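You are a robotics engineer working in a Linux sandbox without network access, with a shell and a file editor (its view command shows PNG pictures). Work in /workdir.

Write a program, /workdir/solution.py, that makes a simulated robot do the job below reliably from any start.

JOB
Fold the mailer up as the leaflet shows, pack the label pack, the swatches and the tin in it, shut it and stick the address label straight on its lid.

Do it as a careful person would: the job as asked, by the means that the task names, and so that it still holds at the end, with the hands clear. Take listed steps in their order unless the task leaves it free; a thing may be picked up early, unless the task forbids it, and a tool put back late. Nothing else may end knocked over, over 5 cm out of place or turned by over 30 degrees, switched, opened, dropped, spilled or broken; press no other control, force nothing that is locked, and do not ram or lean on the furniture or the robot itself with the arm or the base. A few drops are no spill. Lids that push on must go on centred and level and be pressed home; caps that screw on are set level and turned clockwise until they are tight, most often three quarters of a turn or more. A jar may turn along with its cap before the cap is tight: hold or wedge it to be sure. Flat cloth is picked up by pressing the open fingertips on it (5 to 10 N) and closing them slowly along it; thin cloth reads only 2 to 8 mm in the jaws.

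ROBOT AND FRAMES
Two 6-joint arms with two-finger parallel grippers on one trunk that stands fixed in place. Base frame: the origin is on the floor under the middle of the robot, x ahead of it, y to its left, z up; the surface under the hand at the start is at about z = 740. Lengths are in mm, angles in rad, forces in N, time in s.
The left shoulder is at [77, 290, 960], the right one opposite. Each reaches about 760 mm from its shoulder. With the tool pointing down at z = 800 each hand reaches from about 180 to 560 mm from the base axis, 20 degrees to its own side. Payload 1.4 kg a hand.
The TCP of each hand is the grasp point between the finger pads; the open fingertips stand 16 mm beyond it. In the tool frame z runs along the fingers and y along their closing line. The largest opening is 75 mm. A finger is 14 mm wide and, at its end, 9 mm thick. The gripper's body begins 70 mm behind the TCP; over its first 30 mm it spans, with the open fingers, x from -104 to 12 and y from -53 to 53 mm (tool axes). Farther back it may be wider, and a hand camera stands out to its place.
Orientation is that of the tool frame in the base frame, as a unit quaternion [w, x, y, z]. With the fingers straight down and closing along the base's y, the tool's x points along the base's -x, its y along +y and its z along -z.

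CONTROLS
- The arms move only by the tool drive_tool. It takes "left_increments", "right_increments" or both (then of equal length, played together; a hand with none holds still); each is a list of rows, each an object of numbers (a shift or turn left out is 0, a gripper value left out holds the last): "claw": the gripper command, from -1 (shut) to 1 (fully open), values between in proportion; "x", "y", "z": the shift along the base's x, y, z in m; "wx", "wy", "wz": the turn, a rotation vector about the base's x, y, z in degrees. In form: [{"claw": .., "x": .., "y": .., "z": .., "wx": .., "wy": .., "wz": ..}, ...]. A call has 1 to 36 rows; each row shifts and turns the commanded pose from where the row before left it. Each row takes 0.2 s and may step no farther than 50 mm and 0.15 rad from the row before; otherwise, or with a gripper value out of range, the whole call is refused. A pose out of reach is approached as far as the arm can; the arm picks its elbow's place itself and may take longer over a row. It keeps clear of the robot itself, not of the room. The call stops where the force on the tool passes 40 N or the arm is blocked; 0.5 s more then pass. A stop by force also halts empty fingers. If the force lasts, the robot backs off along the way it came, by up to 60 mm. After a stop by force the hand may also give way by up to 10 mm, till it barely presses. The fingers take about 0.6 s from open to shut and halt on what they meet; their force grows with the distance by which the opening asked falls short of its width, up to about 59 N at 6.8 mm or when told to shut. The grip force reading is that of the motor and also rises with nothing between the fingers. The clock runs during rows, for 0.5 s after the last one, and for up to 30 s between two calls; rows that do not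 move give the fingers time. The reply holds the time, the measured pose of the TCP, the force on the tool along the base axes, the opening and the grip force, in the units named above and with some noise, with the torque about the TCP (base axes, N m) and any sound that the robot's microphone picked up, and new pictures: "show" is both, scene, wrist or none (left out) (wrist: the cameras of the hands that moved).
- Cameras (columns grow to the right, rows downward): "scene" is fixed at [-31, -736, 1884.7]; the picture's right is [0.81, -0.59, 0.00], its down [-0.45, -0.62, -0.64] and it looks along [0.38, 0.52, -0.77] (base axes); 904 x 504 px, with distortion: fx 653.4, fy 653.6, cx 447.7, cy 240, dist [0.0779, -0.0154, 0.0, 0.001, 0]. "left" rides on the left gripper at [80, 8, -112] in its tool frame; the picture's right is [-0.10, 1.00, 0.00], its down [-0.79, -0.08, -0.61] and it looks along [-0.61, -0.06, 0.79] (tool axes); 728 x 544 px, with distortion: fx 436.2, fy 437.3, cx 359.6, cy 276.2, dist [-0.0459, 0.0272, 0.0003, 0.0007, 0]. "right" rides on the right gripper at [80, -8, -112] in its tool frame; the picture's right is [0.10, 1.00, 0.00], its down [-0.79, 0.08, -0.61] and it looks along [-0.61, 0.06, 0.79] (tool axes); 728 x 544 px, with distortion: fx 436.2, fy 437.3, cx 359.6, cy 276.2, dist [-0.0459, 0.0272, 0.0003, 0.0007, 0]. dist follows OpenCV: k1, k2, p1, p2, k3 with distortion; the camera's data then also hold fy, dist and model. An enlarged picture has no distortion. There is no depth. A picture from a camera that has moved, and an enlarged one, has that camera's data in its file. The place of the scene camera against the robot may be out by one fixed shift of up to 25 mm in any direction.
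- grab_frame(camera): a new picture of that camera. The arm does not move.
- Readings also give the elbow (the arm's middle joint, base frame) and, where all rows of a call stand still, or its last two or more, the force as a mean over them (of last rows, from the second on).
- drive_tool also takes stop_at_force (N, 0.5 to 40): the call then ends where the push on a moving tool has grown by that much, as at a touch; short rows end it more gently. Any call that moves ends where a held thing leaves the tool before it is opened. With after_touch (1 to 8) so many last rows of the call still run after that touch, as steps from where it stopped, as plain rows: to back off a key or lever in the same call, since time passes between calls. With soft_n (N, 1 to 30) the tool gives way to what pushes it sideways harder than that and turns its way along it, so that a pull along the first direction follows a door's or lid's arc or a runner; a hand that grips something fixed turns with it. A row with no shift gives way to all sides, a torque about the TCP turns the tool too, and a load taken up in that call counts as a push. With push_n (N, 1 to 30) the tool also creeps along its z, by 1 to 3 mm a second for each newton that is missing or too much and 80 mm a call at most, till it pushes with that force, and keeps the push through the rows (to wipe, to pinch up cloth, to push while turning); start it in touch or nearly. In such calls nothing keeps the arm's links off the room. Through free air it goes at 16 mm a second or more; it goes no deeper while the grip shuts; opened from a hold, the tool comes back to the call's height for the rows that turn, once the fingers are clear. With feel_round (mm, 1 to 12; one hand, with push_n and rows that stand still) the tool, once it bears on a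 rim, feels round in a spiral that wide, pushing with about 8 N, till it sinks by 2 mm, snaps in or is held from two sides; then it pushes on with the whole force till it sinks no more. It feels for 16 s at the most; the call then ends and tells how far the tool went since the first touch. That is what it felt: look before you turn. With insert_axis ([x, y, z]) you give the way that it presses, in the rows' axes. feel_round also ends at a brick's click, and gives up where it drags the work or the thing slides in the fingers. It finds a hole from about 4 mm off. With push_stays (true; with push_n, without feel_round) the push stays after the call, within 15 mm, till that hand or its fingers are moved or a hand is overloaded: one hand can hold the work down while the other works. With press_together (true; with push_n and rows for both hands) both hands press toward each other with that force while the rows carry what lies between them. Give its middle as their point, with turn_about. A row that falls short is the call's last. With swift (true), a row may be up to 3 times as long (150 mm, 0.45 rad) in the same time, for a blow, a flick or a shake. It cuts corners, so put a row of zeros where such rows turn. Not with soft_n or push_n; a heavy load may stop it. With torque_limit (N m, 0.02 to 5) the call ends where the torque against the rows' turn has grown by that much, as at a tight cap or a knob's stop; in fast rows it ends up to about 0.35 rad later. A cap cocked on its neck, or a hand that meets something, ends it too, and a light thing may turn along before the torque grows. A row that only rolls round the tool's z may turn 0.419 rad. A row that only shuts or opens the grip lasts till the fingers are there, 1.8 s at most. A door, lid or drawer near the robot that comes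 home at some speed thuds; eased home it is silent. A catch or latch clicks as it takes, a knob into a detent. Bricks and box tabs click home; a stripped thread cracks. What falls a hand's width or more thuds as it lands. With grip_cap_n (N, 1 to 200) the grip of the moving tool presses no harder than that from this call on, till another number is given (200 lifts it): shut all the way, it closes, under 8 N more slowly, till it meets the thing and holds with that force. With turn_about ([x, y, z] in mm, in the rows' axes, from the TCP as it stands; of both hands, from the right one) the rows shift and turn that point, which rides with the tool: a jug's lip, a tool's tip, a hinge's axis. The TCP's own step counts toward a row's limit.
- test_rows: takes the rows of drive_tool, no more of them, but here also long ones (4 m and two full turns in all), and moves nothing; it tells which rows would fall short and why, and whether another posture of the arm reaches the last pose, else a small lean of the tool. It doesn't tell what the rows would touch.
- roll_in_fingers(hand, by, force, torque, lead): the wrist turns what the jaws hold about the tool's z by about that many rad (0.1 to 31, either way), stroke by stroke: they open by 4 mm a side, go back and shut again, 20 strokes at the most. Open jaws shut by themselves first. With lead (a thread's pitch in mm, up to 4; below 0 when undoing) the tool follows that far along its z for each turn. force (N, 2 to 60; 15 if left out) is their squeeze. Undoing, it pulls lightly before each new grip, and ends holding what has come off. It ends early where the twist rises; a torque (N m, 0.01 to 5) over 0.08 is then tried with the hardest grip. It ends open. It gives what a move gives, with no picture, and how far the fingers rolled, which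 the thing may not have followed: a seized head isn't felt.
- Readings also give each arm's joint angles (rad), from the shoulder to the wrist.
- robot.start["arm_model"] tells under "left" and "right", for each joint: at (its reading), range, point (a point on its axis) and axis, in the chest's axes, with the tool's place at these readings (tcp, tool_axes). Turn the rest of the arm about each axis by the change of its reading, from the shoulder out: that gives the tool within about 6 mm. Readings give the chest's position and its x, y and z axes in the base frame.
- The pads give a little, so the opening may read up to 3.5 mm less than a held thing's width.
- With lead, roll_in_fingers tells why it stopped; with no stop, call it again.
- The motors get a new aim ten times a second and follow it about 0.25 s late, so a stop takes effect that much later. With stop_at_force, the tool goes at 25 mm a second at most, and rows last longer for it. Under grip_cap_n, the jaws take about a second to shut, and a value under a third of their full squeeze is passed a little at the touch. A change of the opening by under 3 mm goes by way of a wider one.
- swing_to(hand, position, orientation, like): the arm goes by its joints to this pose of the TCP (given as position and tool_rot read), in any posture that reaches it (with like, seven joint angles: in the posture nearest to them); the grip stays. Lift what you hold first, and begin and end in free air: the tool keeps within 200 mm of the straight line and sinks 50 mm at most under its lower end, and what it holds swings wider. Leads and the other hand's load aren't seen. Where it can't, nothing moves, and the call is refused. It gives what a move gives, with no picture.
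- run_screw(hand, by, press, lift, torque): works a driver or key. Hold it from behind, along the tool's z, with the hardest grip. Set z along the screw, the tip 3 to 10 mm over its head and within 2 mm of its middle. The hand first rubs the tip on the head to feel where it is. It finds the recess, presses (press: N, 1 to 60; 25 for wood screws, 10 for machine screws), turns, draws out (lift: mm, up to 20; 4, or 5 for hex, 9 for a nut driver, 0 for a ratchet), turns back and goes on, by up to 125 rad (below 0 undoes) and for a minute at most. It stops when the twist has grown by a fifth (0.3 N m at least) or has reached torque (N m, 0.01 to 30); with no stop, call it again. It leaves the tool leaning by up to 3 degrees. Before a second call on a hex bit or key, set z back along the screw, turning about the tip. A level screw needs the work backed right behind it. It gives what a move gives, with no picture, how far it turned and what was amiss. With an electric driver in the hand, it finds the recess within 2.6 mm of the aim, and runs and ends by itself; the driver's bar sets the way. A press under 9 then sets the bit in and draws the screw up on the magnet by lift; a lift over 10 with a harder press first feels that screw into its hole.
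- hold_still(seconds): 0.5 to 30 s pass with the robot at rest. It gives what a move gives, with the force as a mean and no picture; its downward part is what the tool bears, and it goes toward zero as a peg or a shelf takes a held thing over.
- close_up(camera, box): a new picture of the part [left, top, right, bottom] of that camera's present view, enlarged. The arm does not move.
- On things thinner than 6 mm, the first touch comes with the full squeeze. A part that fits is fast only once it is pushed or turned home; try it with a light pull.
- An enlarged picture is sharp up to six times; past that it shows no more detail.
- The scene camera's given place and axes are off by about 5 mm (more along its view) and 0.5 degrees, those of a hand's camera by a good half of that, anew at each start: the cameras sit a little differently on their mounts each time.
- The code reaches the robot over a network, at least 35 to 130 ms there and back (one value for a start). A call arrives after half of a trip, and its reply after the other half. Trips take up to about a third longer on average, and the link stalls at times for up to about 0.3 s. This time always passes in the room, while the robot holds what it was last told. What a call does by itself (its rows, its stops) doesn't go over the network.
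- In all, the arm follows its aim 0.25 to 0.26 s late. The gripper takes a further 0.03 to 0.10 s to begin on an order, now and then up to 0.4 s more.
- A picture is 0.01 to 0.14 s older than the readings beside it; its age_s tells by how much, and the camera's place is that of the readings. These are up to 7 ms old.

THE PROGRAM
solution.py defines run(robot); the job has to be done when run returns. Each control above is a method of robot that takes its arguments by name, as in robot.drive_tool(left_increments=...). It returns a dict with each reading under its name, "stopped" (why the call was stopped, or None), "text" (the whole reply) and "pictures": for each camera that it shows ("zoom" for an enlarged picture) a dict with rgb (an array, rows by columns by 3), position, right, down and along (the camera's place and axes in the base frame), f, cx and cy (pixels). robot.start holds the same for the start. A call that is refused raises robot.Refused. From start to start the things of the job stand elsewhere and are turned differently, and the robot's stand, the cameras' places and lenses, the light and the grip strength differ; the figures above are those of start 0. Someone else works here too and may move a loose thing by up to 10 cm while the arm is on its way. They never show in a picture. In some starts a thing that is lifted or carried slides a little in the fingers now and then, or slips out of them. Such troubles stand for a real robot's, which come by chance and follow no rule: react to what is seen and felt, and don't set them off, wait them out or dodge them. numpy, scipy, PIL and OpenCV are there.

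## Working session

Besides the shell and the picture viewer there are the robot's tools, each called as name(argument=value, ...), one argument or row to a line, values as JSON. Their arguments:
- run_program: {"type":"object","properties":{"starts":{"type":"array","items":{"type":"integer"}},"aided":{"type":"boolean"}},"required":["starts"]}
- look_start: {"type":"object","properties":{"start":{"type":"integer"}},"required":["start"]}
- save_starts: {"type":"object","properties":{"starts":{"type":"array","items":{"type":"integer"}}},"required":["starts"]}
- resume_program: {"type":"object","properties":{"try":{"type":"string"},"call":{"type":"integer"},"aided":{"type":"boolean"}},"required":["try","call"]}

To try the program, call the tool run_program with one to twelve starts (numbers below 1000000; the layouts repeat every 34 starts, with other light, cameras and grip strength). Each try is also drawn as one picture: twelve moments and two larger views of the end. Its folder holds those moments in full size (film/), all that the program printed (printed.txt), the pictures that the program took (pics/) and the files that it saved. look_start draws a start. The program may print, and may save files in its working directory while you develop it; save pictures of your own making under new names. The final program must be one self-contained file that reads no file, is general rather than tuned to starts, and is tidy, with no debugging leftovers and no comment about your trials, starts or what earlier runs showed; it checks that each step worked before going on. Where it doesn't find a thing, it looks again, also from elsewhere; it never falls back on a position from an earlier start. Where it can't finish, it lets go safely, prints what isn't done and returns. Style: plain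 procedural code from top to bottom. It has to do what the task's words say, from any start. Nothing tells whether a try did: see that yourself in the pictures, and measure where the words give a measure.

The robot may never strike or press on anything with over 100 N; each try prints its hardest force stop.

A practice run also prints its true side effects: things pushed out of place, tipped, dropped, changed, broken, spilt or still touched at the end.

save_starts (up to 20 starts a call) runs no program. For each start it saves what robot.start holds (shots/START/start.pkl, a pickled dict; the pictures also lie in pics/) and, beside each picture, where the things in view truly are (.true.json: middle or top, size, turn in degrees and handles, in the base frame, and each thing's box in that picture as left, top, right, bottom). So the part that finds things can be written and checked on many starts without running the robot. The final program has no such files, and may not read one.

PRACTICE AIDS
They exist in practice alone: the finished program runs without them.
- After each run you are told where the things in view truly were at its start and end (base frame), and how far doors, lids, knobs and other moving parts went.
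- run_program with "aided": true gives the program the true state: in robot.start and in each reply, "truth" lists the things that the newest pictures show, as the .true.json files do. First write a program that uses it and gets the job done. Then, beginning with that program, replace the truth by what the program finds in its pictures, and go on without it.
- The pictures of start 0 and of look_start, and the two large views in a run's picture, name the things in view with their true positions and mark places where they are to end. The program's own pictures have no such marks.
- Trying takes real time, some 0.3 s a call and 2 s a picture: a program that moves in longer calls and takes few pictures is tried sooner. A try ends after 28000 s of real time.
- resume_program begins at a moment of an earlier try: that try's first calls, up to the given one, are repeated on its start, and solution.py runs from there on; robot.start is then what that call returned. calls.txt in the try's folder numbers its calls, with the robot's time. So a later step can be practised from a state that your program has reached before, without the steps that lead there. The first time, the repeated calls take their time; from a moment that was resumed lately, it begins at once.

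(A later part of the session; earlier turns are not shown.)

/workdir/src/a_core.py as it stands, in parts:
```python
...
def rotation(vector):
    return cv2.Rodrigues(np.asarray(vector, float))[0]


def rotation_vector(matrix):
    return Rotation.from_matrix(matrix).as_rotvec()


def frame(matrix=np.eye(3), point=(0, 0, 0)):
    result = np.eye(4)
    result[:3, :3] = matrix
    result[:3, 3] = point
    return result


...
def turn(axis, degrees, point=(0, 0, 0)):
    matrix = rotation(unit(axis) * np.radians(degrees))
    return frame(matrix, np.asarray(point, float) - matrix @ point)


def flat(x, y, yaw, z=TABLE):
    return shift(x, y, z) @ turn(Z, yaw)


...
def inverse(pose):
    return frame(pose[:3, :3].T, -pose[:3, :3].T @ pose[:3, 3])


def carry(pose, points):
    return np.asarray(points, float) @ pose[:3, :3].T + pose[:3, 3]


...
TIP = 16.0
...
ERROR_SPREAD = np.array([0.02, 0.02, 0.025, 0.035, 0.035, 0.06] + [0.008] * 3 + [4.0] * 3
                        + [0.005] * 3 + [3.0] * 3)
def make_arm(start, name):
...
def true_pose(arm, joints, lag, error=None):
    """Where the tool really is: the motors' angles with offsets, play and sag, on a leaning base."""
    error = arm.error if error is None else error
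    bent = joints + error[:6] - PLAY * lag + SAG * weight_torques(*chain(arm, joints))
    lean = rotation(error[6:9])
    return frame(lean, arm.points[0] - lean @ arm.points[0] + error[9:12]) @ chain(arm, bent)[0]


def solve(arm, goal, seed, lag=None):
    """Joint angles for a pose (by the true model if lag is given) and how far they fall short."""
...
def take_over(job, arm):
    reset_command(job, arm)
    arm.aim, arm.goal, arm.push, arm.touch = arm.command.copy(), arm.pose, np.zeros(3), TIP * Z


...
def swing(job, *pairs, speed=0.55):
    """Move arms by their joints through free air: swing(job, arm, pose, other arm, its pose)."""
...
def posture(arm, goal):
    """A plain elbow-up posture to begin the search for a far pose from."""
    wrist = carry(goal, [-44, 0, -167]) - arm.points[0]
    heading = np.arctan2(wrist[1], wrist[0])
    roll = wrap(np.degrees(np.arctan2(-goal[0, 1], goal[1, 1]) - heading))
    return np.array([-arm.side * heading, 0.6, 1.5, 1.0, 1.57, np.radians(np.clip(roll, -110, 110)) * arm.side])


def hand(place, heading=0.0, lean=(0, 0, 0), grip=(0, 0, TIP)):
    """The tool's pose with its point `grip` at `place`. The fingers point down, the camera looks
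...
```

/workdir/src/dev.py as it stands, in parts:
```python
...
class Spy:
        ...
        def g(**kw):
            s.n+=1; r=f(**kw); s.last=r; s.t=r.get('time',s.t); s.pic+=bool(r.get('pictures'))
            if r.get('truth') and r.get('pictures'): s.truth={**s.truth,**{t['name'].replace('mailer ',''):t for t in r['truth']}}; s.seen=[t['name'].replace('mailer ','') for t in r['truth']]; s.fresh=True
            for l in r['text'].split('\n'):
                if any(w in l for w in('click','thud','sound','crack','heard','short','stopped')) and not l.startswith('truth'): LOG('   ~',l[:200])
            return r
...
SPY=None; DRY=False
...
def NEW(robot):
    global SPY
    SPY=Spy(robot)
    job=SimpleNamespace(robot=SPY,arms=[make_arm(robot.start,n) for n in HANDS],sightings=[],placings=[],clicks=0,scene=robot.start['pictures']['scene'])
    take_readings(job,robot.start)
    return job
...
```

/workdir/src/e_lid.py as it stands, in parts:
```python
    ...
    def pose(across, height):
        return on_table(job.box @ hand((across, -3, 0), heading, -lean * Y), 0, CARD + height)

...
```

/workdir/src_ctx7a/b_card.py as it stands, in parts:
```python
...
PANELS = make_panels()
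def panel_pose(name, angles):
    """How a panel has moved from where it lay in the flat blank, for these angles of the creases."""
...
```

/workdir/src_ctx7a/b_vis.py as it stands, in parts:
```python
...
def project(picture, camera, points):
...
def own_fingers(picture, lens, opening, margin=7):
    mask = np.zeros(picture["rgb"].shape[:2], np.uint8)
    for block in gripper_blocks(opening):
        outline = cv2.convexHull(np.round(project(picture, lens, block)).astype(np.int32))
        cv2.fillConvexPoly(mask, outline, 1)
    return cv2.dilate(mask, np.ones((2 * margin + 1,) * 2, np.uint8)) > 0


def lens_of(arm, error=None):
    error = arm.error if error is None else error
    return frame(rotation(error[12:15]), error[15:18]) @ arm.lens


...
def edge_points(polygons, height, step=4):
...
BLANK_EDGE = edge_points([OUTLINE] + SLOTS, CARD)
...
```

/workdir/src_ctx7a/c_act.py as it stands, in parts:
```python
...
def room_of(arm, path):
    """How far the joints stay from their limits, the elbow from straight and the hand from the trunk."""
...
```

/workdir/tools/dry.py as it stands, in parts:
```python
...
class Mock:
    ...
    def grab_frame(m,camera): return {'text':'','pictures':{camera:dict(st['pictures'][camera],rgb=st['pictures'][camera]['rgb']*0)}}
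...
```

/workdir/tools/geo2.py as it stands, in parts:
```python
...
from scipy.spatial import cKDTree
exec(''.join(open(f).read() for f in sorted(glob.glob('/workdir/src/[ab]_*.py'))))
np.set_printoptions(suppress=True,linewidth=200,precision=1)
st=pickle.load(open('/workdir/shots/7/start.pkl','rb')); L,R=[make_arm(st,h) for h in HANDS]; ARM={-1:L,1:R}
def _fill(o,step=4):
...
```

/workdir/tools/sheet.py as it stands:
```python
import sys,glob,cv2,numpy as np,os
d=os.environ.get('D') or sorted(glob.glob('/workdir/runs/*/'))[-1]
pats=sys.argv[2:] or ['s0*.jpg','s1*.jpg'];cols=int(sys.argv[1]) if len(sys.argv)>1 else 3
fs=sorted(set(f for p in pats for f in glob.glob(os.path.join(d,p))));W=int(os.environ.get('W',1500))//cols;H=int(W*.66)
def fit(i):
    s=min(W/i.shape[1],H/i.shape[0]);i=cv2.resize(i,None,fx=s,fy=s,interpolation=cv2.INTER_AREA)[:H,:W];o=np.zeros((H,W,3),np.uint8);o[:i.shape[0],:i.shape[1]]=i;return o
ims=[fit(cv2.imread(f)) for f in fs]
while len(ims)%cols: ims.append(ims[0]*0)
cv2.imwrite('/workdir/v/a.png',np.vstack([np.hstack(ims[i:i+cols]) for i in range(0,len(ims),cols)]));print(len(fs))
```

resume_program(
  try="runs/074_start7",
  call=495,
  aided=true,
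)

```text
start 7: the program ran to its end; ended at 880 s after 57 calls; force stops 0; side effects: none; picture: runs/077_start7/film.png
truly, at the start (base frame, mm): mailer middle [362.0, -96.0, 741.0], turned -94.0 degrees; label pack middle [389.0, 230.0, 748.0], turned -74.0 degrees; mailer inside top [366.0, -96.0, 743.0], turned -94.0 degrees; address label middle [540.0, -438.0, 815.0], turned -63.0 degrees; mailer left front ear middle [282.0, 31.0, 741.0], turned to -0.0 degrees (shut 90.0, open 0.0); mailer right outer wall middle [353.0, -226.0, 741.0], turned to -0.0 degrees (shut 90.0, open 0.0); mailer right wall top middle [351.0, -260.0, 741.0], turned to 0.0 degrees (shut 90.0, open 0.0); mailer right front ear middle [265.0, -210.0, 741.0], turned to -0.0 degrees (shut 90.0, open 0.0); mailer left outer wall middle [372.0, 34.0, 741.0], turned to -0.0 degrees (shut 90.0, open 0.0); mailer right back ear middle [443.0, -223.0, 741.0], turned to 0.0 degrees (shut 90.0, open 0.0); mailer left wall top middle [374.0, 69.0, 741.0], turned to 0.0 degrees (shut 90.0, open 0.0); mailer right inner wall middle [348.0, -295.0, 741.0], turned to 0.0 degrees (shut 90.0, open 0.0); mailer left inner wall middle [377.0, 103.0, 741.0], turned to 0.0 degrees (shut 90.0, open 0.0); mailer front wall middle [272.0, -89.0, 741.0], turned to 0.0 degrees (shut 90.0, open 0.0); mailer back wall middle [453.0, -102.0, 741.0], turned to -0.0 degrees (shut 90.0, open 0.0); mailer left back ear middle [460.0, 19.0, 741.0], turned to 0.0 degrees (shut 90.0, open 0.0)
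truly, at the end (base frame, mm): mailer middle [439.0, -66.0, 741.0], turned -75.0 degrees; address label middle [447.0, -95.0, 804.0], turned -77.0 degrees; mailer lid middle [439.0, -66.0, 802.0], turned to 91.8 degrees (shut 90.0, open 0.0); mailer front wall middle [381.0, -81.0, 773.0], turned to 89.0 degrees (shut 90.0, open 0.0); mailer tuck flap middle [390.0, -79.0, 771.0], turned to 99.0 degrees (shut 90.0, open 0.0); mailer right wall top middle [463.0, -158.0, 805.0], turned to 84.1 degrees (shut 90.0, open 0.0); mailer right lid wing middle [462.0, -151.0, 778.0], turned to 87.9 degrees (shut 90.0, open 0.0); mailer right inner wall middle [462.0, -155.0, 774.0], turned to 96.3 degrees (shut 90.0, open 0.0); mailer left wall top middle [414.0, 26.0, 805.0], turned to 82.5 degrees (shut 90.0, open 0.0); mailer right outer wall middle [464.0, -161.0, 773.0], turned to 89.6 degrees (shut 90.0, open 0.0); mailer left front ear middle [382.0, 17.0, 772.0], turned to 89.5 degrees (shut 90.0, open 0.0); mailer left lid wing middle [417.0, 19.0, 778.0], turned to 88.7 degrees (shut 90.0, open 0.0); mailer left inner wall middle [415.0, 22.0, 774.0], turned to 97.2 degrees (shut 90.0, open 0.0); mailer back wall middle [495.0, -51.0, 773.0], turned to 91.0 degrees (shut 90.0, open 0.0); mailer left outer wall middle [413.0, 29.0, 773.0], turned to 89.6 degrees (shut 90.0, open 0.0); leaflet middle [662.0, 410.0, 873.0], turned -90.0 degrees
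truly, parts that move: mailer left front ear turns from 90 (shut) to 0 (open) degrees: -0 at the start, -0 to 90 on the way, 89.5 at the end; mailer right outer wall turns from 90 (shut) to 0 (open) degrees: -0 at the start, -0 to 90.4 on the way, 89.6 at the end; mailer right wall top turns from 90 (shut) to 0 (open) degrees: 0 at the start, 0 to 85.9 on the way, 84.1 at the end; mailer right front ear turns from 90 (shut) to 0 (open) degrees: -0 at the start, -0 to 90 on the way, 89.5 at the end; mailer left outer wall turns from 90 (shut) to 0 (open) degrees: -0 at the start, -0 to 90.4 on the way, 89.6 at the end; mailer right back ear turns from 90 (shut) to 0 (open) degrees: 0 at the start, 0 to 0 on the way, 0 at the end; mailer left wall top turns from 90 (shut) to 0 (open) degrees: 0 at the start, 0 to 83.8 on the way, 82.5 at the end; mailer right inner wall turns from 90 (shut) to 0 (open) degrees: 0 at the start, 0 to 96.3 on the way, 96.3 at the end
```

```bash
cd /workdir && ./l2 20 230; python3 tools/sheet.py 3
```

```text
[498 809s] ==> F=89 L=93 T=99 lI=96 lW=88 rW=88 box=[393, -19, 741],-92,t0
[510 826s] ==> F=89 L=84 T=99 lI=96 lW=88 rW=88 box=[439, -65, 741],-75,t0
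[523 841s] gripped  r:tip[391.3 -39.7  89.3] err[-3.8  3.2 14.3] F[-1.7 -0.2  2.7] w0 F=89 T=99 lI=96 lW=88 rW=88 box=[439, -65, 741],-75,t0
[527 847s] CHECKPOINT i call 527
[534 855s] hover  r:tip[ 21.8 -20.7 129.5] err[ 1.8 -2.2 -4.3] F[-0.5  0.9  1.5] w0 F=89 B=89 L=83 T=99 lI=96 lW=88 rW=88 box=[439, -65, 741],-75,t0
[534 855s]    label [29.2 11.6 99. ] 0.0 40 [807.0, 871.0] {}
[536 857s] touch  r:tip[ 22.5 -30.5 104.5] err[ 2.5 -2.8 -5.6] F[0.4 0.9 2.5] w0 F=89 B=89 L=83 T=99 lI=96 lW=88 rW=88 box=[439, -65, 741],-75,t0
[536 857s]    label [30.3  8.2 86. ] -1.0 22 [806.0, 846.0] {}
[538 859s] down  r:tip[ 21.3 -33.5  83.8] err[ 1.3  5.5 11.2] F[-0.1  0.3  4. ] w0 F=89 B=89 L=89 T=99 lP=83 lI=97 lW=89 rI=96 rW=88 box=[439, -65, 741],-75,t0
[538 859s]    label [30.5  5.  75. ] -1.0 2 [806.0, 825.0] {}
[545 871s] held  l:tip[16.9  9.4 67. ] err[-3.1  3.4  2.7] F[-1.2  1.5 15.6] w0 r:tip[ 21.8 -36.   78. ] err[1.8 3.  5.4] F[1.3 3.4 0.4] w0 F=89 B=91 L=92 T=99 lP=82 lI=97 lW=89 rI=96 rW=88 box=[439, -66, 741],-75,t0
[545 871s]    label [30.6  1.9 71. ] -2.0 3 [802.0, 819.0] {}
[547 872s] open  l:tip[17.   9.1 66.9] err[-3.   3.1  2.6] F[-2.7  0.3 13.2] w0 r:tip[ 22.5 -38.1  77.5] err[2.5 0.8 0.9] F[ 1.   0.9 -1.3] w12 F=89 B=91 L=92 T=99 lP=82 lI=97 lW=89 rI=96 rW=88 box=[439, -66, 741],-75,t0
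[547 872s]    label [31.3  0.7 67. ] -2.0 3 [802.0, 812.0] {}
[549 874s] away  l:tip[17.1  9.1 66.8] err[-2.9  3.1  2.5] F[-1.3  0.6 14.4] w0 r:tip[ 22.1 -67.8  76.8] err[ 2.1 -0.8  0.2] F[ 0.5  1.4 -1.3] w12 F=89 B=91 L=92 T=99 lP=82 lI=97 lW=89 rI=96 rW=88 box=[439, -66, 741],-75,t0
[549 874s]    label [31.  -0.3 63. ] -2.0 3 [801.0, 806.0] {}
[552 880s] free  l:tip[-415.1  -32.7  190.5] err[-1.1 -3.2  0.5] F[0.6 1.7 1.1] w0 F=89 B=91 L=92 T=99 lP=82 lI=97 lW=89 rI=96 rW=88 box=[439, -66, 741],-75,t0
[552 880s]    label [31.  -0.3 64. ] -2.0 3 [801.0, 806.0] {}
[552 880s] CHECKPOINT j call 552
8
```

View /workdir/v/a.png

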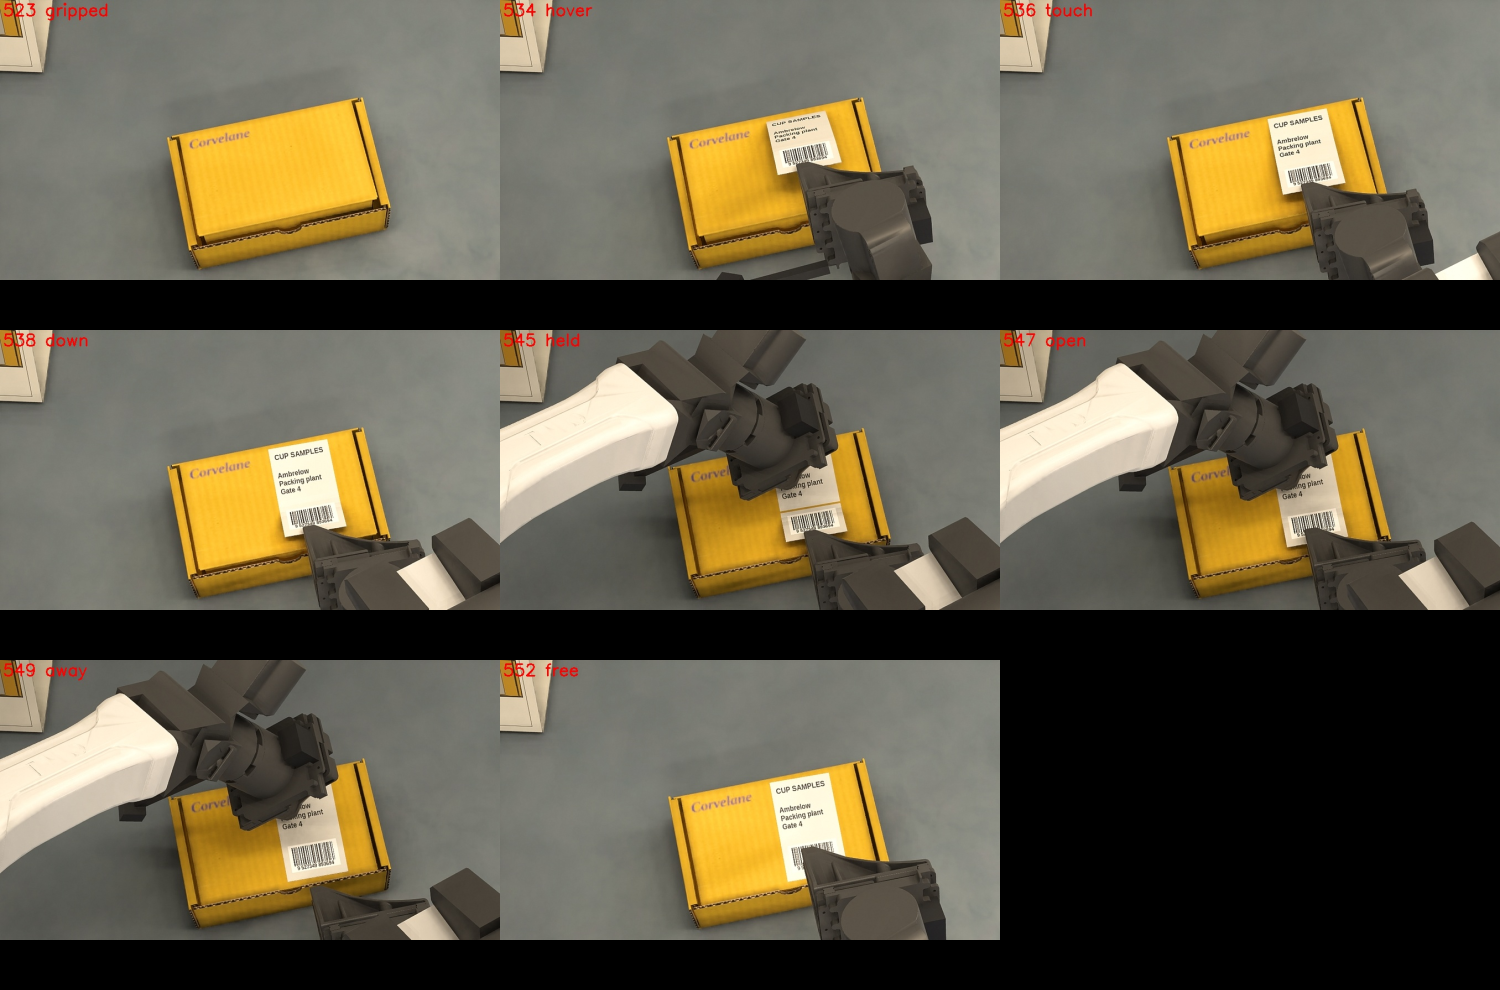

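```bash
cd /workdir
python3 - <<'EOF'
import pickle,numpy as np,json
np.set_printoptions(suppress=True,precision=2,linewidth=200)
for s in range(0,34,2):
    st=pickle.load(open(f'shots/{s}/start.pkl','rb')); p=st['pictures']['scene']
    print(s,np.round(p['position']),np.array(p['along']),round(p['f']),p['rgb'].shape[:2],np.round(st['left_position']),np.round(st['right_position']),np.round(st['chest position']),round(st['pictures']['left']['f']))
print([ (t['name'],{k:v for k,v in t.items() if k!='name'}) for t in json.load(open('shots/7/pics/000_scene.true.json'))['things'] if not t['name'].startswith('mailer ')])
EOF
cat tools/top.py; python3 tools/top.py 0 12
```

```text
0 [ -31. -736. 1885.] [ 0.38  0.52 -0.77] 653 (504, 904) [ 303.  144. 1021.] [ 306. -133.  953.] [  0.   0. 960.] 436
2 [  92. -114. 2164.] [ 0.18  0.08 -0.98] 684 (504, 904) [ 308.  124. 1002.] [ 350. -179.  953.] [ -0.  -0. 960.] 436
4 [ 100. -519. 1765.] [ 0.27  0.49 -0.83] 470 (504, 904) [322. 232. 953.] [ 356. -491.  954.] [  0.   0. 960.] 436
6 [  -29. -1022.  1623.] [ 0.44  0.7  -0.57] 697 (504, 904) [310. 118. 954.] [318. -94. 954.] [  0.  -0. 960.] 436
8 [ 280. -751. 1601.] [ 0.13  0.6  -0.79] 511 (504, 904) [312. 117. 975.] [ 296. -560.  956.] [  0.  -0. 960.] 436
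10 [ 112. -186. 1844.] [ 0.31  0.14 -0.94] 548 (504, 904) [285. 421. 983.] [ 230. -498. 1001.] [ -0.  -0. 960.] 436
12 [ 285.  848. 1082.] [ 0.29 -0.92 -0.26] 697 (504, 904) [272.  25. 955.] [ 252. -592.  954.] [  0.   0. 960.] 436
14 [ 164.  710. 1383.] [ 0.4  -0.66 -0.63] 697 (504, 904) [316. 111. 954.] [ 361. -227.  954.] [ -0.  -0. 960.] 436
16 [  82.  649. 1493.] [ 0.46 -0.63 -0.63] 606 (504, 904) [316. 109. 984.] [ 299. -554.  955.] [ -0.  -0. 960.] 436
18 [ -578. -1419.  2319.] [ 0.45  0.63 -0.64] 697 (504, 904) [ 275.  448. 1010.] [ 297. -150. 1004.] [  0.  -0. 960.] 436
20 [ 407.  983. 1390.] [ 0.11 -0.83 -0.55] 550 (504, 904) [ 294.  267. 1010.] [ 296. -401.  951.] [ -0.   0. 960.] 436
22 [ 288. -755. 1423.] [ 0.14  0.74 -0.65] 580 (504, 904) [349. 486. 955.] [ 285. -174.  997.] [  0.  -0. 960.] 436
24 [ 132.  825. 1415.] [ 0.4  -0.72 -0.57] 565 (504, 904) [323.  94. 953.] [ 297. -553.  957.] [ -0.   0. 960.] 436
26 [  -4. 1012. 1677.] [ 0.33 -0.71 -0.62] 681 (504, 904) [ 284.  180. 1012.] [269. -55. 953.] [  0.  -0. 960.] 436
28 [  69.  865. 1171.] [ 0.48 -0.81 -0.34] 697 (504, 904) [314. 116. 954.] [ 321. -232.  978.] [  0.   0. 960.] 436
30 [ 198.  950. 1497.] [ 0.19 -0.68 -0.71] 682 (504, 904) [350. 186. 954.] [ 312. -119.  973.] [  0.  -0. 960.] 436
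32 [ 238.  631. 1624.] [ 0.3  -0.59 -0.75] 486 (504, 904) [312. 119. 953.] [ 310. -116.  954.] [  0.  -0. 960.] 436
[('mailer', {'centre': [362.0, -96.0, 741.0], 'size': [196.0, 118.0, 3.0], 'yaw': -94.0, 'tilt': 0, 'foot_top_z': [740.0, 743.0], 'box': [373, 194, 486, 267]}), ('label pack', {'centre': [389.0, 230.0, 748.0], 'size': [80.0, 45.0, 16.0], 'yaw': -74.0, 'tilt': 0, 'foot_top_z': [740.0, 756.0], 'box': [233, 196, 279, 224]}), ('address label', {'centre': [540.0, -438.0, 815.0], 'size': [60.0, 105.0, 0.0], 'yaw': -63.0, 'tilt': 0, 'foot_top_z': [814.0, 816.0], 'box': [595, 103, 653, 163]})]
import json,sys
exec(open('/workdir/tools/geo2.py').read())
S=0.24;W,H=int(1300*S),int(850*S)
gy,gx=np.meshgrid(650-np.arange(W)/S,950-np.arange(H)/S)
def px(P): P=np.atleast_2d(P); return np.c_[(650-P[:,1])*S,(950-P[:,0])*S].astype(np.int32)
ims=[]
for s in range(int(sys.argv[1]),int(sys.argv[2])):
    p=pickle.load(open(f'/workdir/shots/{s}/start.pkl','rb'))['pictures']['scene']
    uv=project(p,camera_pose(p),np.stack([gx,gy,gx*0+740],-1))
    im=sample(p['rgb'],uv,0)[:,:,::-1].copy()
    for x in(200,650): cv2.line(im,tuple(map(int,px([x,650])[0])),tuple(map(int,px([x,-650])[0])),(0,0,255))
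    for y in(0,300,-300): cv2.line(im,tuple(map(int,px([900,y])[0])),tuple(map(int,px([150,y])[0])),(0,255,0))
    cv2.putText(im,str(s),(3,15),0,.5,(255,255,255),2);ims.append(im)
ims+=[ims[0]*0]*(-len(ims)%5)
cv2.imwrite('/workdir/v/a.png',np.vstack([np.hstack(ims[i:i+5]) for i in range(0,len(ims),5)]))
```

View /workdir/v/a.png

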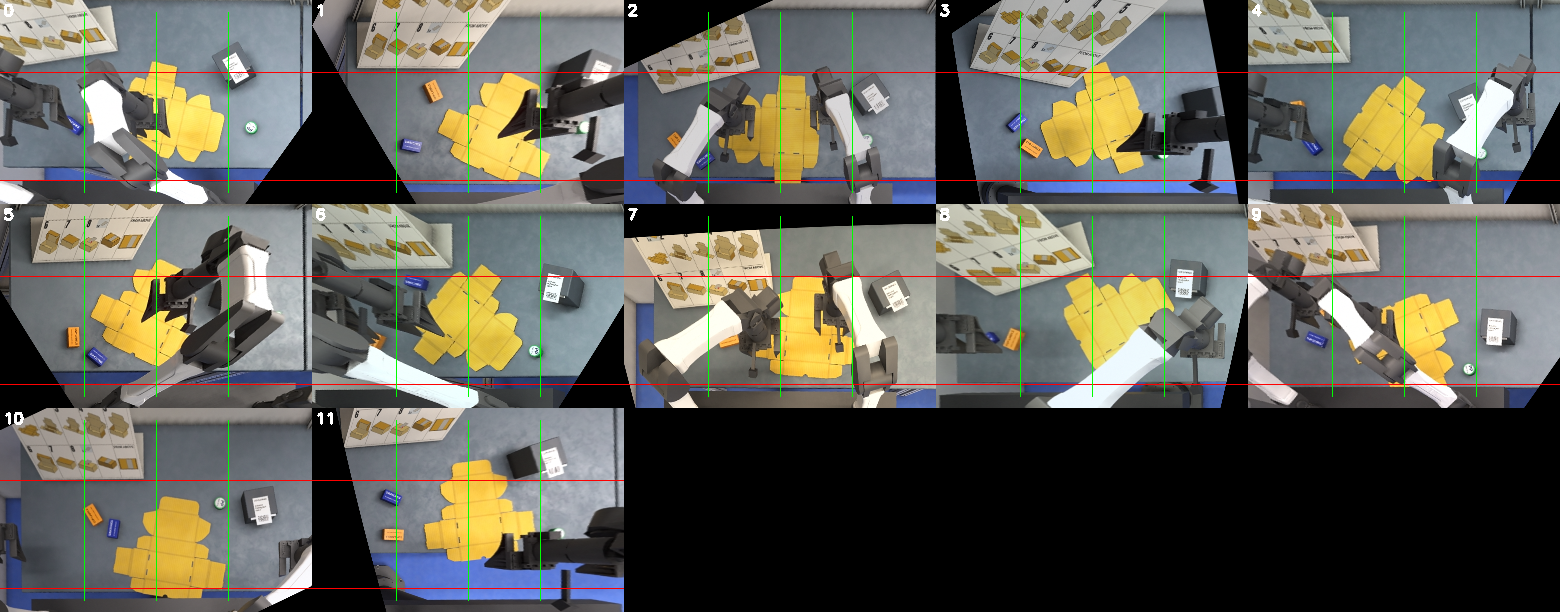

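```bash
cd /workdir && python3 - <<'EOF'
import pickle,numpy as np,json,glob
for s in range(34):
    T={}
    for f in glob.glob(f'shots/{s}/pics/*.true.json'):
        T.update({t['name']:t for t in json.load(open(f))['things']})
    o=''
    for n,k in(('mailer','M'),('leaflet','LF'),('address label','A'),('label pack','P'),('swatches','S'),('tin','T')):
        t=T.get(n)
        if t: o+=f" {k}{int(t['centre'][0])},{int(t['centre'][1])},{int(t['yaw'])}"
    if s==0: print(T.keys(),T.get('leaflet'))
    print(s,o)
EOF
```

```text
dict_keys(['mailer', 'label pack', 'mailer inside', 'swatches', 'tin', 'address label', 'mailer right lid wing', 'mailer right back ear', 'mailer lid', 'mailer tuck flap', 'mailer back wall', 'mailer right outer wall', 'mailer right front ear', 'mailer right wall top', 'mailer right inner wall', 'mailer left lid wing']) None
0  M450,24,167 A615,-348,-60 P448,242,98 S414,346,-128 T407,-391,54
1  M365,-107,-114 A593,-404,-112 P576,150,25 S352,240,-102 T427,-458,49
2  M387,-35,-2 A499,-375,-55 P337,428,-141 S264,316,-52 T347,-352,-81
3  M464,-72,20 A486,-433,-78 P337,272,-124 S443,329,133 T315,-261,-34
4  M426,74,145 A476,-306,-66 P492,424,-172 S351,368,-142 T315,-333,-29
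5  M421,36,-116 P383,343,-179 S301,245,50 T461,-504,-39
6  M507,55,142 A563,-402,-103 P387,394,154 S638,220,76 T346,-280,167
7  M362,-96,-94 A540,-438,-63 P389,230,-74
8  M421,-64,-151 A575,-426,-95 P375,299,-24 S365,408,129 T386,-478,-133
9  M429,29,113 A394,-382,-94 P491,328,41 S392,389,68 T267,-252,-166
10  M293,-72,-99 A506,-445,-80 P514,242,31 S457,159,-9 T560,-284,165
11  M441,-57,-83 A692,-259,-72 P423,314,87 S578,320,-114 T422,-369,1
12  M469,-168,42 A640,-390,-70 P487,153,107 S380,249,-143 T466,-524,-5
13  M475,42,99 A497,-323,-114 P368,338,8 S490,406,56 T364,-236,-159
14  M562,-14,98 A536,-476,-71 P472,346,-95 S386,224,-103 T358,-366,155
15  M349,-44,-92 A644,-356,-96 P494,234,-57 S361,282,52 T700,-181,118
16  M443,-51,-108 A446,-418,-73 P632,241,166 S427,273,85 T677,-335,93
17  M459,16,55 A642,-398,-62 P425,398,-42 S306,317,-153 T406,-273,-79
18  M423,-50,-121 A478,-396,-112 P478,413,45 S375,251,80 T310,-325,-10
19  M430,-187,26 A403,-494,-119 P551,298,-89 S470,269,90 T305,-352,34
20  M418,111,-90 A494,-282,-104 P442,464,64 S354,425,-79 T679,-48,143
21  M453,-36,-27 A616,-412,-58 P420,344,-108 S306,323,169 T442,-384,9
22  M446,-28,153 A551,-434,-93 P492,183,-113 S419,288,114 T391,-359,-179
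23  M379,-79,-129 A596,-376,-54 P464,377,-35 S354,178,138 T413,-434,171
24  M404,-56,-75 A619,-315,-96 P346,363,-174 S390,259,-158 T315,-488,-48
25  M468,-81,-71 A708,-465,-65 P528,247,-123 S633,225,-53 T465,-340,47
26  M348,82,-118 A545,-348,-58 P424,370,-30 S270,390,76 T368,-191,6
27  M467,-5,-88 A564,-365,-116 P401,305,94 S504,362,69 T632,-188,120
28  M401,-89,121 A605,-352,-97 P575,260,-134 S338,278,-13 T315,-385,-139
29  M390,92,-132 A494,-331,-83 P446,369,-32 S339,490,-89 T339,-369,153
30  M466,-32,9 A476,-290,-90 P253,518,10 S242,392,-77 T322,-301,101
31  M447,16,-113 A679,-287,-74 P413,368,78 S533,317,51 T403,-300,110
32  M471,-3,-116 A604,-420,-79 P599,311,73 S462,362,-115 T414,-322,153
33  M515,-77,156 A552,-441,-97 P358,139,-5 S410,262,118 T281,-281,-92
```

```bash
cd /workdir && python3 - <<'EOF'
import cv2,numpy as np
ims=[cv2.resize(cv2.imread(f'shots/{s}/pics/000_{c}.png'),(364,272)) for s,c in((0,'left'),(11,'left'),(22,'left'),(18,'left'),(12,'right'),(4,'right'),(25,'right'),(10,'right'))]
cv2.imwrite('v/a.png',np.vstack([np.hstack(ims[:4]),np.hstack(ims[4:])]))
EOF
```

```text
(no output)
```

View /workdir/v/a.png

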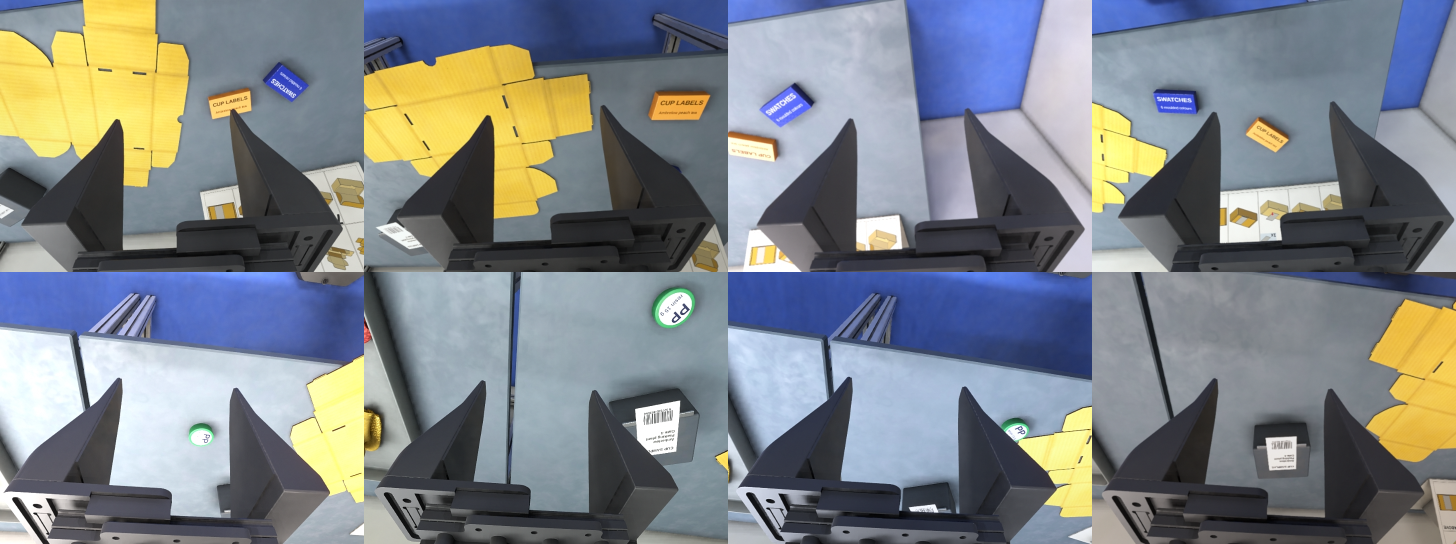

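```bash
cd /workdir && cat tools/geo2.py | head -30; cat > tools/poses.py <<'EOF'
import pickle,numpy as np,sys
exec(''.join(open('/workdir/src/'+f).read() for f in('a_core.py','b_card.py','b_vis.py','c_act.py')))
st=pickle.load(open('/workdir/shots/7/start.pkl','rb')); L=make_arm(st,'left'); pic=st['pictures']['left']
hid=own_fingers(pic,L.lens,75,10)
gx,gy=np.meshgrid(np.arange(150,800,20.),np.arange(-580,581,20.),indexing='ij'); G=np.stack([gx,gy,gx*0+740],-1)
def seen(pose,P):
    C=pose@L.lens; uv=project(pic,C,P); d=P-C[:3,3]; ok=(uv[...,0]>8)&(uv[...,0]<720)&(uv[...,1]>8)&(uv[...,1]<536)&(d@C[:3,2]>0.55*np.linalg.norm(d,axis=-1))
    ij=np.clip(uv,0,[727,543]).astype(int); ok&=~hid[ij[...,1],ij[...,0]]
    return ok,-d[...,2]/np.linalg.norm(d,axis=-1),np.linalg.norm(d,axis=-1)
def mk(c): return hand(c[:3],c[3],carry(turn(Z,c[3]),(-c[4],c[5],0)))
rng=np.random.default_rng(0)
if sys.argv[1]=='survey':
    C=[]
    while len(C)<700:
        c=np.array([rng.integers(24,48)*10,rng.integers(13,48)*10,rng.integers(94,106)*10,rng.integers(-9,10)*10,rng.integers(-2,8)*5,0]); p=mk(c)
        if room_of(L,[p])<0.25: continue
        ext=carry(p,[(-104,47,-70),(-104,-47,-70),(82,0,-120),(0,0,16)])
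        if ext[:,1].min()<85 or ext[:,0].max()>520: continue
        ok,cs,d=seen(p,G); q=ok*np.clip((cs-0.45)/0.35,0,1); C.append((c,q,q[:,::-1]))
    def val(S):
        A=np.sort(np.array([C[i][k] for i in S for k in(1,2)]),0)[::-1]; return (A[0]+.4*A[1]).mean()
    S=list(range(4))
    for it in range(4):
        for k in range(4): S[k]=max(range(len(C)),key=lambda i:val(S[:k]+[i]+S[k+1:]))
    print([C[i][0].tolist() for i in S],val(S))
    A=np.array([C[i][k] for i in S for k in(1,2)]).max(0)
    for r in A[::-2]: print(''.join(str(int(v*9.9)) for v in r[::-1][:30]))
if sys.argv[1]=='look':
    P=[]
    for box,ang in((flat(400,-10,-90),{}),(flat(400,-10,-90),{'front':90,'back':90,('outer',1):90,('outer',-1):90,('top',1):90,('top',-1):90,('inner',1):90,('inner',-1):90}),(flat(410,-30,0),{'front':90})):
        P.append(np.vstack([carry(box@panel_pose(n,ang),edge_points([p.outline],3,12)[0]) for n,p in PANELS.items()]))
    R=[]
    for i in range(6000):
        c=np.array([rng.integers(24,42)*10,rng.integers(16,36)*10,rng.integers(92,104)*10,rng.integers(-18,1)*5,rng.integers(-2,9)*5,0]); p=mk(c)
        s=[(lambda ok,cs,d:(ok*np.minimum(1,430/d)**1).mean())(*seen(p,Q)) for Q in P]
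        R.append((np.mean(s),c,s))
    R.sort(key=lambda r:-r[0]);n=0
    for v,c,s in R:
        if room_of(L,[mk(c)])>0.25:
            print(c,np.round(s,2),np.round((mk(c)@L.lens)[:3,3]));n+=1
            if n>7: break
EOF
python3 tools/poses.py survey; python3 tools/poses.py look
```

```text
"""Offline geometry: import * ; arms L,R from start 7 model; clear(), view()."""
import sys,pickle,numpy as np,glob,itertools
from scipy.spatial import cKDTree
exec(''.join(open(f).read() for f in sorted(glob.glob('/workdir/src/[ab]_*.py'))))
np.set_printoptions(suppress=True,linewidth=200,precision=1)
st=pickle.load(open('/workdir/shots/7/start.pkl','rb')); L,R=[make_arm(st,h) for h in HANDS]; ARM={-1:L,1:R}
def _fill(o,step=4):
    g=np.mgrid[o[:,0].min():o[:,0].max()+.1:step,o[:,1].min():o[:,1].max()+.1:step].reshape(2,-1).T
    p=[q for q in g if cv2.pointPolygonTest(o.astype(np.float32),tuple(map(float,q)),False)>=0]
    for a,b in zip(o,np.roll(o,-1,0)): p+=list(np.linspace(a,b,int(np.linalg.norm(a-b)/step)+2))
    return np.c_[np.array(p),np.full(len(p),1.5)]
FILL={n:_fill(p.outline) for n,p in PANELS.items()}
def card(B,ang,names=None): return {n:carry(B@panel_pose(n,ang),FILL[n]) for n in (names or PANELS)}
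def blocks(w):
    f=[(7,16,6.5),(-7,16,6.5),(7,-12,8.5),(-32,-12,8.5),(7,-35,15),(-52,-35,15)];r=[(7,-35,15),(-52,-35,15),(7,-64,23),(-104,-55,23),(-104,-64,23)]
    return [np.array([(x,s*(w/2+t),z) for x,z,k in p for t in(0,k)]) for s in(-1,1) for p in(f,r)]+[np.array([(x,y,z) for x in(-104,10) for y in(-47,47) for z in(-60,-90)])]
_C={}
def tool_cloud(w):
    if w not in _C:
        P=np.vstack([np.linspace(b[i],b[j],9) for b in blocks(w) for i in range(len(b)) for j in range(i)]);_C[w]=np.unique(np.round(P),axis=0)
    return _C[w]
def cloud(a,q,w):
    T,ax,pt=chain(a,q);c=tool_cloud(w);P=[np.c_[carry(T,c),np.zeros(len(c))]]
    def cap(p,q,r): P.append(np.c_[np.linspace(p,q,10),np.full(10,r)])
    cap(carry(T,[-44,0,-110]),carry(T,[-44,0,-175]),30);cap(carry(T,[0,0,-120]),carry(T,[80,0,-120]),8);cap(carry(T,[82,0,-120]),carry(T,[83,0,-120]),20)
    wc=carry(T,[-44,0,-167]);o=unit(np.cross(ax[3],unit(pt[3]-wc)));o*=np.sign(o@(pt[4]-wc))
    cap(wc,wc+o*62,35);cap(wc,pt[3],38);cap(pt[3],pt[2]+Z*40,40);cap(pt[2],pt[1],42)
    return np.vstack(P)
def ik(a,T):
    best=None
[[310, 440, 950, -50, -5, 0], [310, 260, 950, 50, 5, 0], [440, 290, 1040, 10, 25, 0], [330, 190, 1000, -40, 15, 0]] 1.0171416953508405
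333334444444444444444444443333
334444555555555555555555544444
444555566666666666666666555554
555566667777777777777777666655
566677778888889999888888777666
667788889999999999999999888777
899999999999999999999999777666
999999996777899999999999888776
999999997889999999999999999887
999999998999999999999999999988
099999999999999999999999999999
009999999999999999999999999999
066799999999999999944559999999
566789999999999933445566799999
566788999999999999987766778999
566778999999999999887766778899
000078899999999999877665544333
[380 240 920 -75  40   0] [0.81 0.92 0.75] [350. 380. 966.]
[400 300 920 -80  40   0] [0.79 0.87 0.81] [383. 442. 966.]
[350 280 920 -60  40   0] [0.8  0.85 0.79] [285. 407. 966.]
[300 230 920 -55  40   0] [0.8  0.86 0.78] [224. 351. 966.]
[410 250 920 -85  35   0] [0.81 0.88 0.74] [405. 388. 978.]
[300 180 920 -50  40   0] [0.75 0.93 0.75] [214. 294. 966.]
[360 310 930 -75  40   0] [0.78 0.86 0.79] [330. 450. 976.]
[370 240 920 -80  35   0] [0.81 0.87 0.74] [353. 377. 978.]
```

```bash
cd /workdir && cat >> tools/poses.py <<'EOF'
if sys.argv[1]=='cal':
    import glob
    W=[]
    for r in('048','050','065','069','073','074','077'):
        for f in glob.glob(f'/workdir/runs/{r}_start7/rec.pkl'):
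            f=open(f,'rb'); last={}
            try:
                while 1:
                    e=pickle.load(f); p=e[9]
                    if e[1]=='right': M=np.diag([1,-1,1,1.]); p=M@p@M
                    if carry(p,TIP*Z)[2]<900 and np.abs(p-last.get(e[1],0)).max()>25: W.append(p); last[e[1]]=p
            except EOFError: pass
    def dq(p,fn):
        q=solve(L,p,posture(L,p))[0]; f0=fn(q,np.zeros(18)); return np.stack([(fn(q,np.eye(18)[i]*ERROR_SPREAD*.01)-f0)/.01 for i in range(18)],-1)
    JW=np.vstack([dq(p,lambda q,e:carry(true_pose(L,q,np.zeros(6),e),TIP*Z)) for p in W[::2]]); Q=JW.T@JW/(len(JW)/3); print(len(W))
    blanks=[flat(450,24,167),flat(365,-107,-114),flat(562,-14,98),flat(418,111,-90),flat(430,187,-26)]
    pts,dirs=BLANK_EDGE
    def info(p):
        C=p@L.lens; J=dq(p,lambda q,e:(lambda g:np.r_[g[:3,3],rotation_vector(g[:3,:3])])(inverse(C)@true_pose(L,q,np.zeros(6),e)@lens_of(L,e))); out=[]
        for B in blanks:
            P=carry(B,pts); ok=seen(p,P)[0]
            if ok.sum()<60: out.append(np.zeros((21,21))); continue
            P=P[ok]; uv=project(pic,C,P); t=project(pic,C,P+dirs[ok]@B[:3,:3].T)-uv; n=np.c_[-t[:,1],t[:,0]]/np.linalg.norm(t,axis=1)[:,None]
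            sz=np.array([.1]*3+[1e-4]*3); S=np.stack([((project(pic,C@frame(rotation(c[3:]),c[:3]),P)-uv)*n).sum(1) for c in np.diag(sz)],1)/sz
            cov=np.linalg.inv(S.T@S+1e-6*np.eye(6))+np.diag([.5]*3+[.002]*3)**2
            Jb=np.stack([(lambda g:np.r_[g[:3,3],rotation_vector(g[:3,:3])])(inverse(C)@B@flat(*d,0)@inverse(B)@C)/.01 for d in np.eye(3)*.01],1)
            JJ=np.c_[J,Jb]; out.append(JJ.T@np.linalg.inv(cov)@JJ)
        return np.array(out)
    base=np.diag([1.]*18+[1e-4]*3)+sum(info(mk(np.array(c))) for c in [[310,440,950,-50,-5,0],[310,260,950,50,5,0],[440,290,1040,10,25,0],[330,190,1000,-40,15,0],[340,280,950,-62,30,0]])
    def val(I):
        o=[]
        for B,M in zip(blanks,I):
            # tip error relative to the blank
            Jb=np.vstack([-np.stack([(carry(B@flat(*d,0)@inverse(B),carry(p,TIP*Z))-carry(p,TIP*Z))/.01 for d in np.eye(3)*.01],1) for p in W[::2]]) if id(B) not in CA else CA[id(B)]
            if id(B) not in CA: CA[id(B)]=Jb; CQ[id(B)]=np.c_[JW,-Jb].T@np.c_[JW,-Jb]/(len(JW)/3)
            o.append(np.sqrt(np.trace(CQ[id(B)]@np.linalg.inv(M))))
        return np.array(o)
    CA={};CQ={}
    C=[]
    while len(C)<500:
        c=np.array([rng.integers(26,50)*10,rng.integers(7,22)*10,rng.integers(79,90)*10,rng.integers(-14,8)*10,rng.integers(-6,11)*5,rng.integers(-8,9)*5]); p=mk(c)
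        ext=carry(p,[(-104,60,-60),(-104,-60,-60),(0,60,-60),(0,-60,-60),(100,0,-120),(0,45,16),(0,-45,16),(-44,0,-190)])
        if ext[:,1].min()<45 or ext[:,0].max()>520 or ext[:,2].min()<785 or (ext[ext[:,1]>160,2]<850).any() or room_of(L,[p])<0.25: continue
        C.append((c,info(p)))
    print(val(base))
    for N in(4,6):
        S=list(range(N))
        for it in range(3):
            for k in range(N): S[k]=min(range(len(C)),key=lambda i:val(base+sum(C[j][1] for j in S[:k]+[i]+S[k+1:])).mean())
        print([C[i][0].tolist() for i in S],val(base+sum(C[j][1] for j in S)))
EOF
time python3 tools/poses.py cal
```

```text
217
[4.50796671 5.39486776 3.05941338 2.49608188 2.53694577]
[[330, 100, 860, 60, -15, 40], [380, 160, 850, -10, 30, -30], [370, 90, 880, 40, -30, 10], [420, 130, 840, -90, 50, 5]] [0.93833402 1.03910522 0.88011039 0.86412361 0.90658625]
[[370, 90, 880, 40, -30, 10], [380, 160, 850, -10, 30, -30], [330, 100, 860, 60, -15, 40], [290, 170, 890, -140, -10, 0], [410, 160, 850, -70, 45, -35], [360, 200, 880, -60, 40, 35]] [0.76766603 0.82288238 0.74473372 0.75175494 0.794607  ]
real	0m33.545s
user	0m33.644s
sys	0m0.081s
```

```bash
cd /workdir && df -h . | tail -1; du -sh runs; cat >> src/dev.py <<'EOF'
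_hv=hand_view
TAG=''
def hand_view(job,arm):
    v=_hv(job,arm)
    if not DRY:
        p={k:x for k,x in v.picture.items() if k!='rgb'}
        with open('views.pkl','ab') as f:
            pickle.dump(dict(n=SPY.n,tag=TAG,name=arm.name,png=cv2.imencode('.png',v.picture['rgb'])[1],picture=p,truth=dict(SPY.truth),seen=list(SPY.seen),
                arms=[dict(joints=a.joints.copy(),lag=a.lag.copy(),width=a.width,error=a.error.copy()) for a in job.arms],box=getattr(job,'box',None),angles=dict(getattr(job,'angles',{}))),f)
    return v
EOF
cat > src/x15.py <<'EOF'
SURVEY = [(310, 440, 950, -50, -5, 0), (310, 260, 950, 50, 5, 0), (440, 290, 1040, 10, 25, 0), (330, 190, 1000, -40, 15, 0)]
CLOSE = [(330, 100, 860, 60, -15, 40), (370, 90, 880, 40, -30, 10), (380, 160, 850, -10, 30, -30),
         (360, 200, 880, -60, 40, 35), (410, 160, 850, -70, 45, -35), (290, 170, 890, -140, -10, 0)]
def viewpoint(arm, x, y, z, heading, back, aside):
    heading *= arm.side
    return hand((x, y * arm.side, z), heading, carry(turn(Z, heading), (-back, aside * arm.side, 0)))
def run(robot):
    job=NEW(robot); L,R=job.arms
    if not DRY: pickle.dump({k:v for k,v in robot.start.items()},open('start.pkl','wb'))
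    for a in job.arms: take_over(job,a)
    for c in SURVEY+CLOSE+[(340,280,950,-62,30,0)]:
        swing(job,L,viewpoint(L,*c),R,viewpoint(R,*c))
        for a in job.arms: hand_view(job,a)
    SPY.grab_frame(camera='scene')
EOF
./mk x15.py; for s in 7 12 26 22; do python3 tools/dry.py $s 2>&1 | grep -E '!!|EXC|time|rror'; done
```

```text
/dev/vda        252G  2.6G   79G   4% /
876M	runs
[21 21s] !!  hands 6 [ -93  -24 -167] [ -93   24 -167] table 108
[24 24s] !!  hands 20 [ -95  -22 -167] [ -95   22 -167] table 102
[24 24s] !!  hands 20 [ -95  -22 -167] [ -95   22 -167] tabl
time 40
[21 21s] !!  hands 6 [ -93  -24 -167] [ -93   24 -167] table 108
[24 24s] !!  hands 20 [ -95  -22 -167] [ -95   22 -167] table 102
[24 24s] !!  hands 20 [ -95  -22 -167] [ -95   22 -167] tabl
time 40
[21 21s] !!  hands 6 [ -93  -24 -167] [ -93   24 -167] table 107
[24 24s] !!  hands 20 [ -95  -22 -167] [ -95   22 -167] table 102
[24 24s] !!  hands 20 [ -95  -22 -167] [ -95   22 -167] tabl
time 40
[21 20s] !!  hands 7 [ -93  -24 -167] [ -93   24 -167] table 108
[24 23s] !!  hands 20 [ -95  -22 -167] [ -95   22 -167] table 102
[24 23s] !!  hands 20 [ -95  -22 -167] [ -95   22 -167] tabl
time 39
```

```bash
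cd /workdir && sed -i 's/(330, 100, 860, 60, -15, 40), (370, 90, 880, 40, -30, 10)/(330, 120, 860, 60, -15, 40), (370, 120, 880, 40, -30, 10)/' src/x15.py && ./mk x15.py; for s in 7 ; do python3 tools/dry.py $s 2>&1 | grep -E '!!|EXC|time|rror'; done
```

```text
[21 20s] !!  hands 6 [ -93  -24 -167] [ -93   24 -167] table 106
[24 24s] !!  hands 20 [ -95  -22 -167] [ -95   22 -167] table 102
[24 24s] !!  hands 20 [ -95  -22 -167] [ -95   22 -167] tabl
time 39
```

```bash
cd /workdir && sed -i 's/(330, 120, 860, 60, -15, 40), (370, 120, 880, 40, -30, 10), (380, 160, 850, -10, 30, -30)/(330, 105, 860, 60, -15, 40), (370, 100, 880, 40, -30, 10), (380, 185, 860, -10, 30, -30)/' src/x15.py && ./mk x15.py; for s in 7 ; do python3 tools/dry.py $s 2>&1 | grep -E '!!|EXC|time|rror'; done
```

```text
time 39
```

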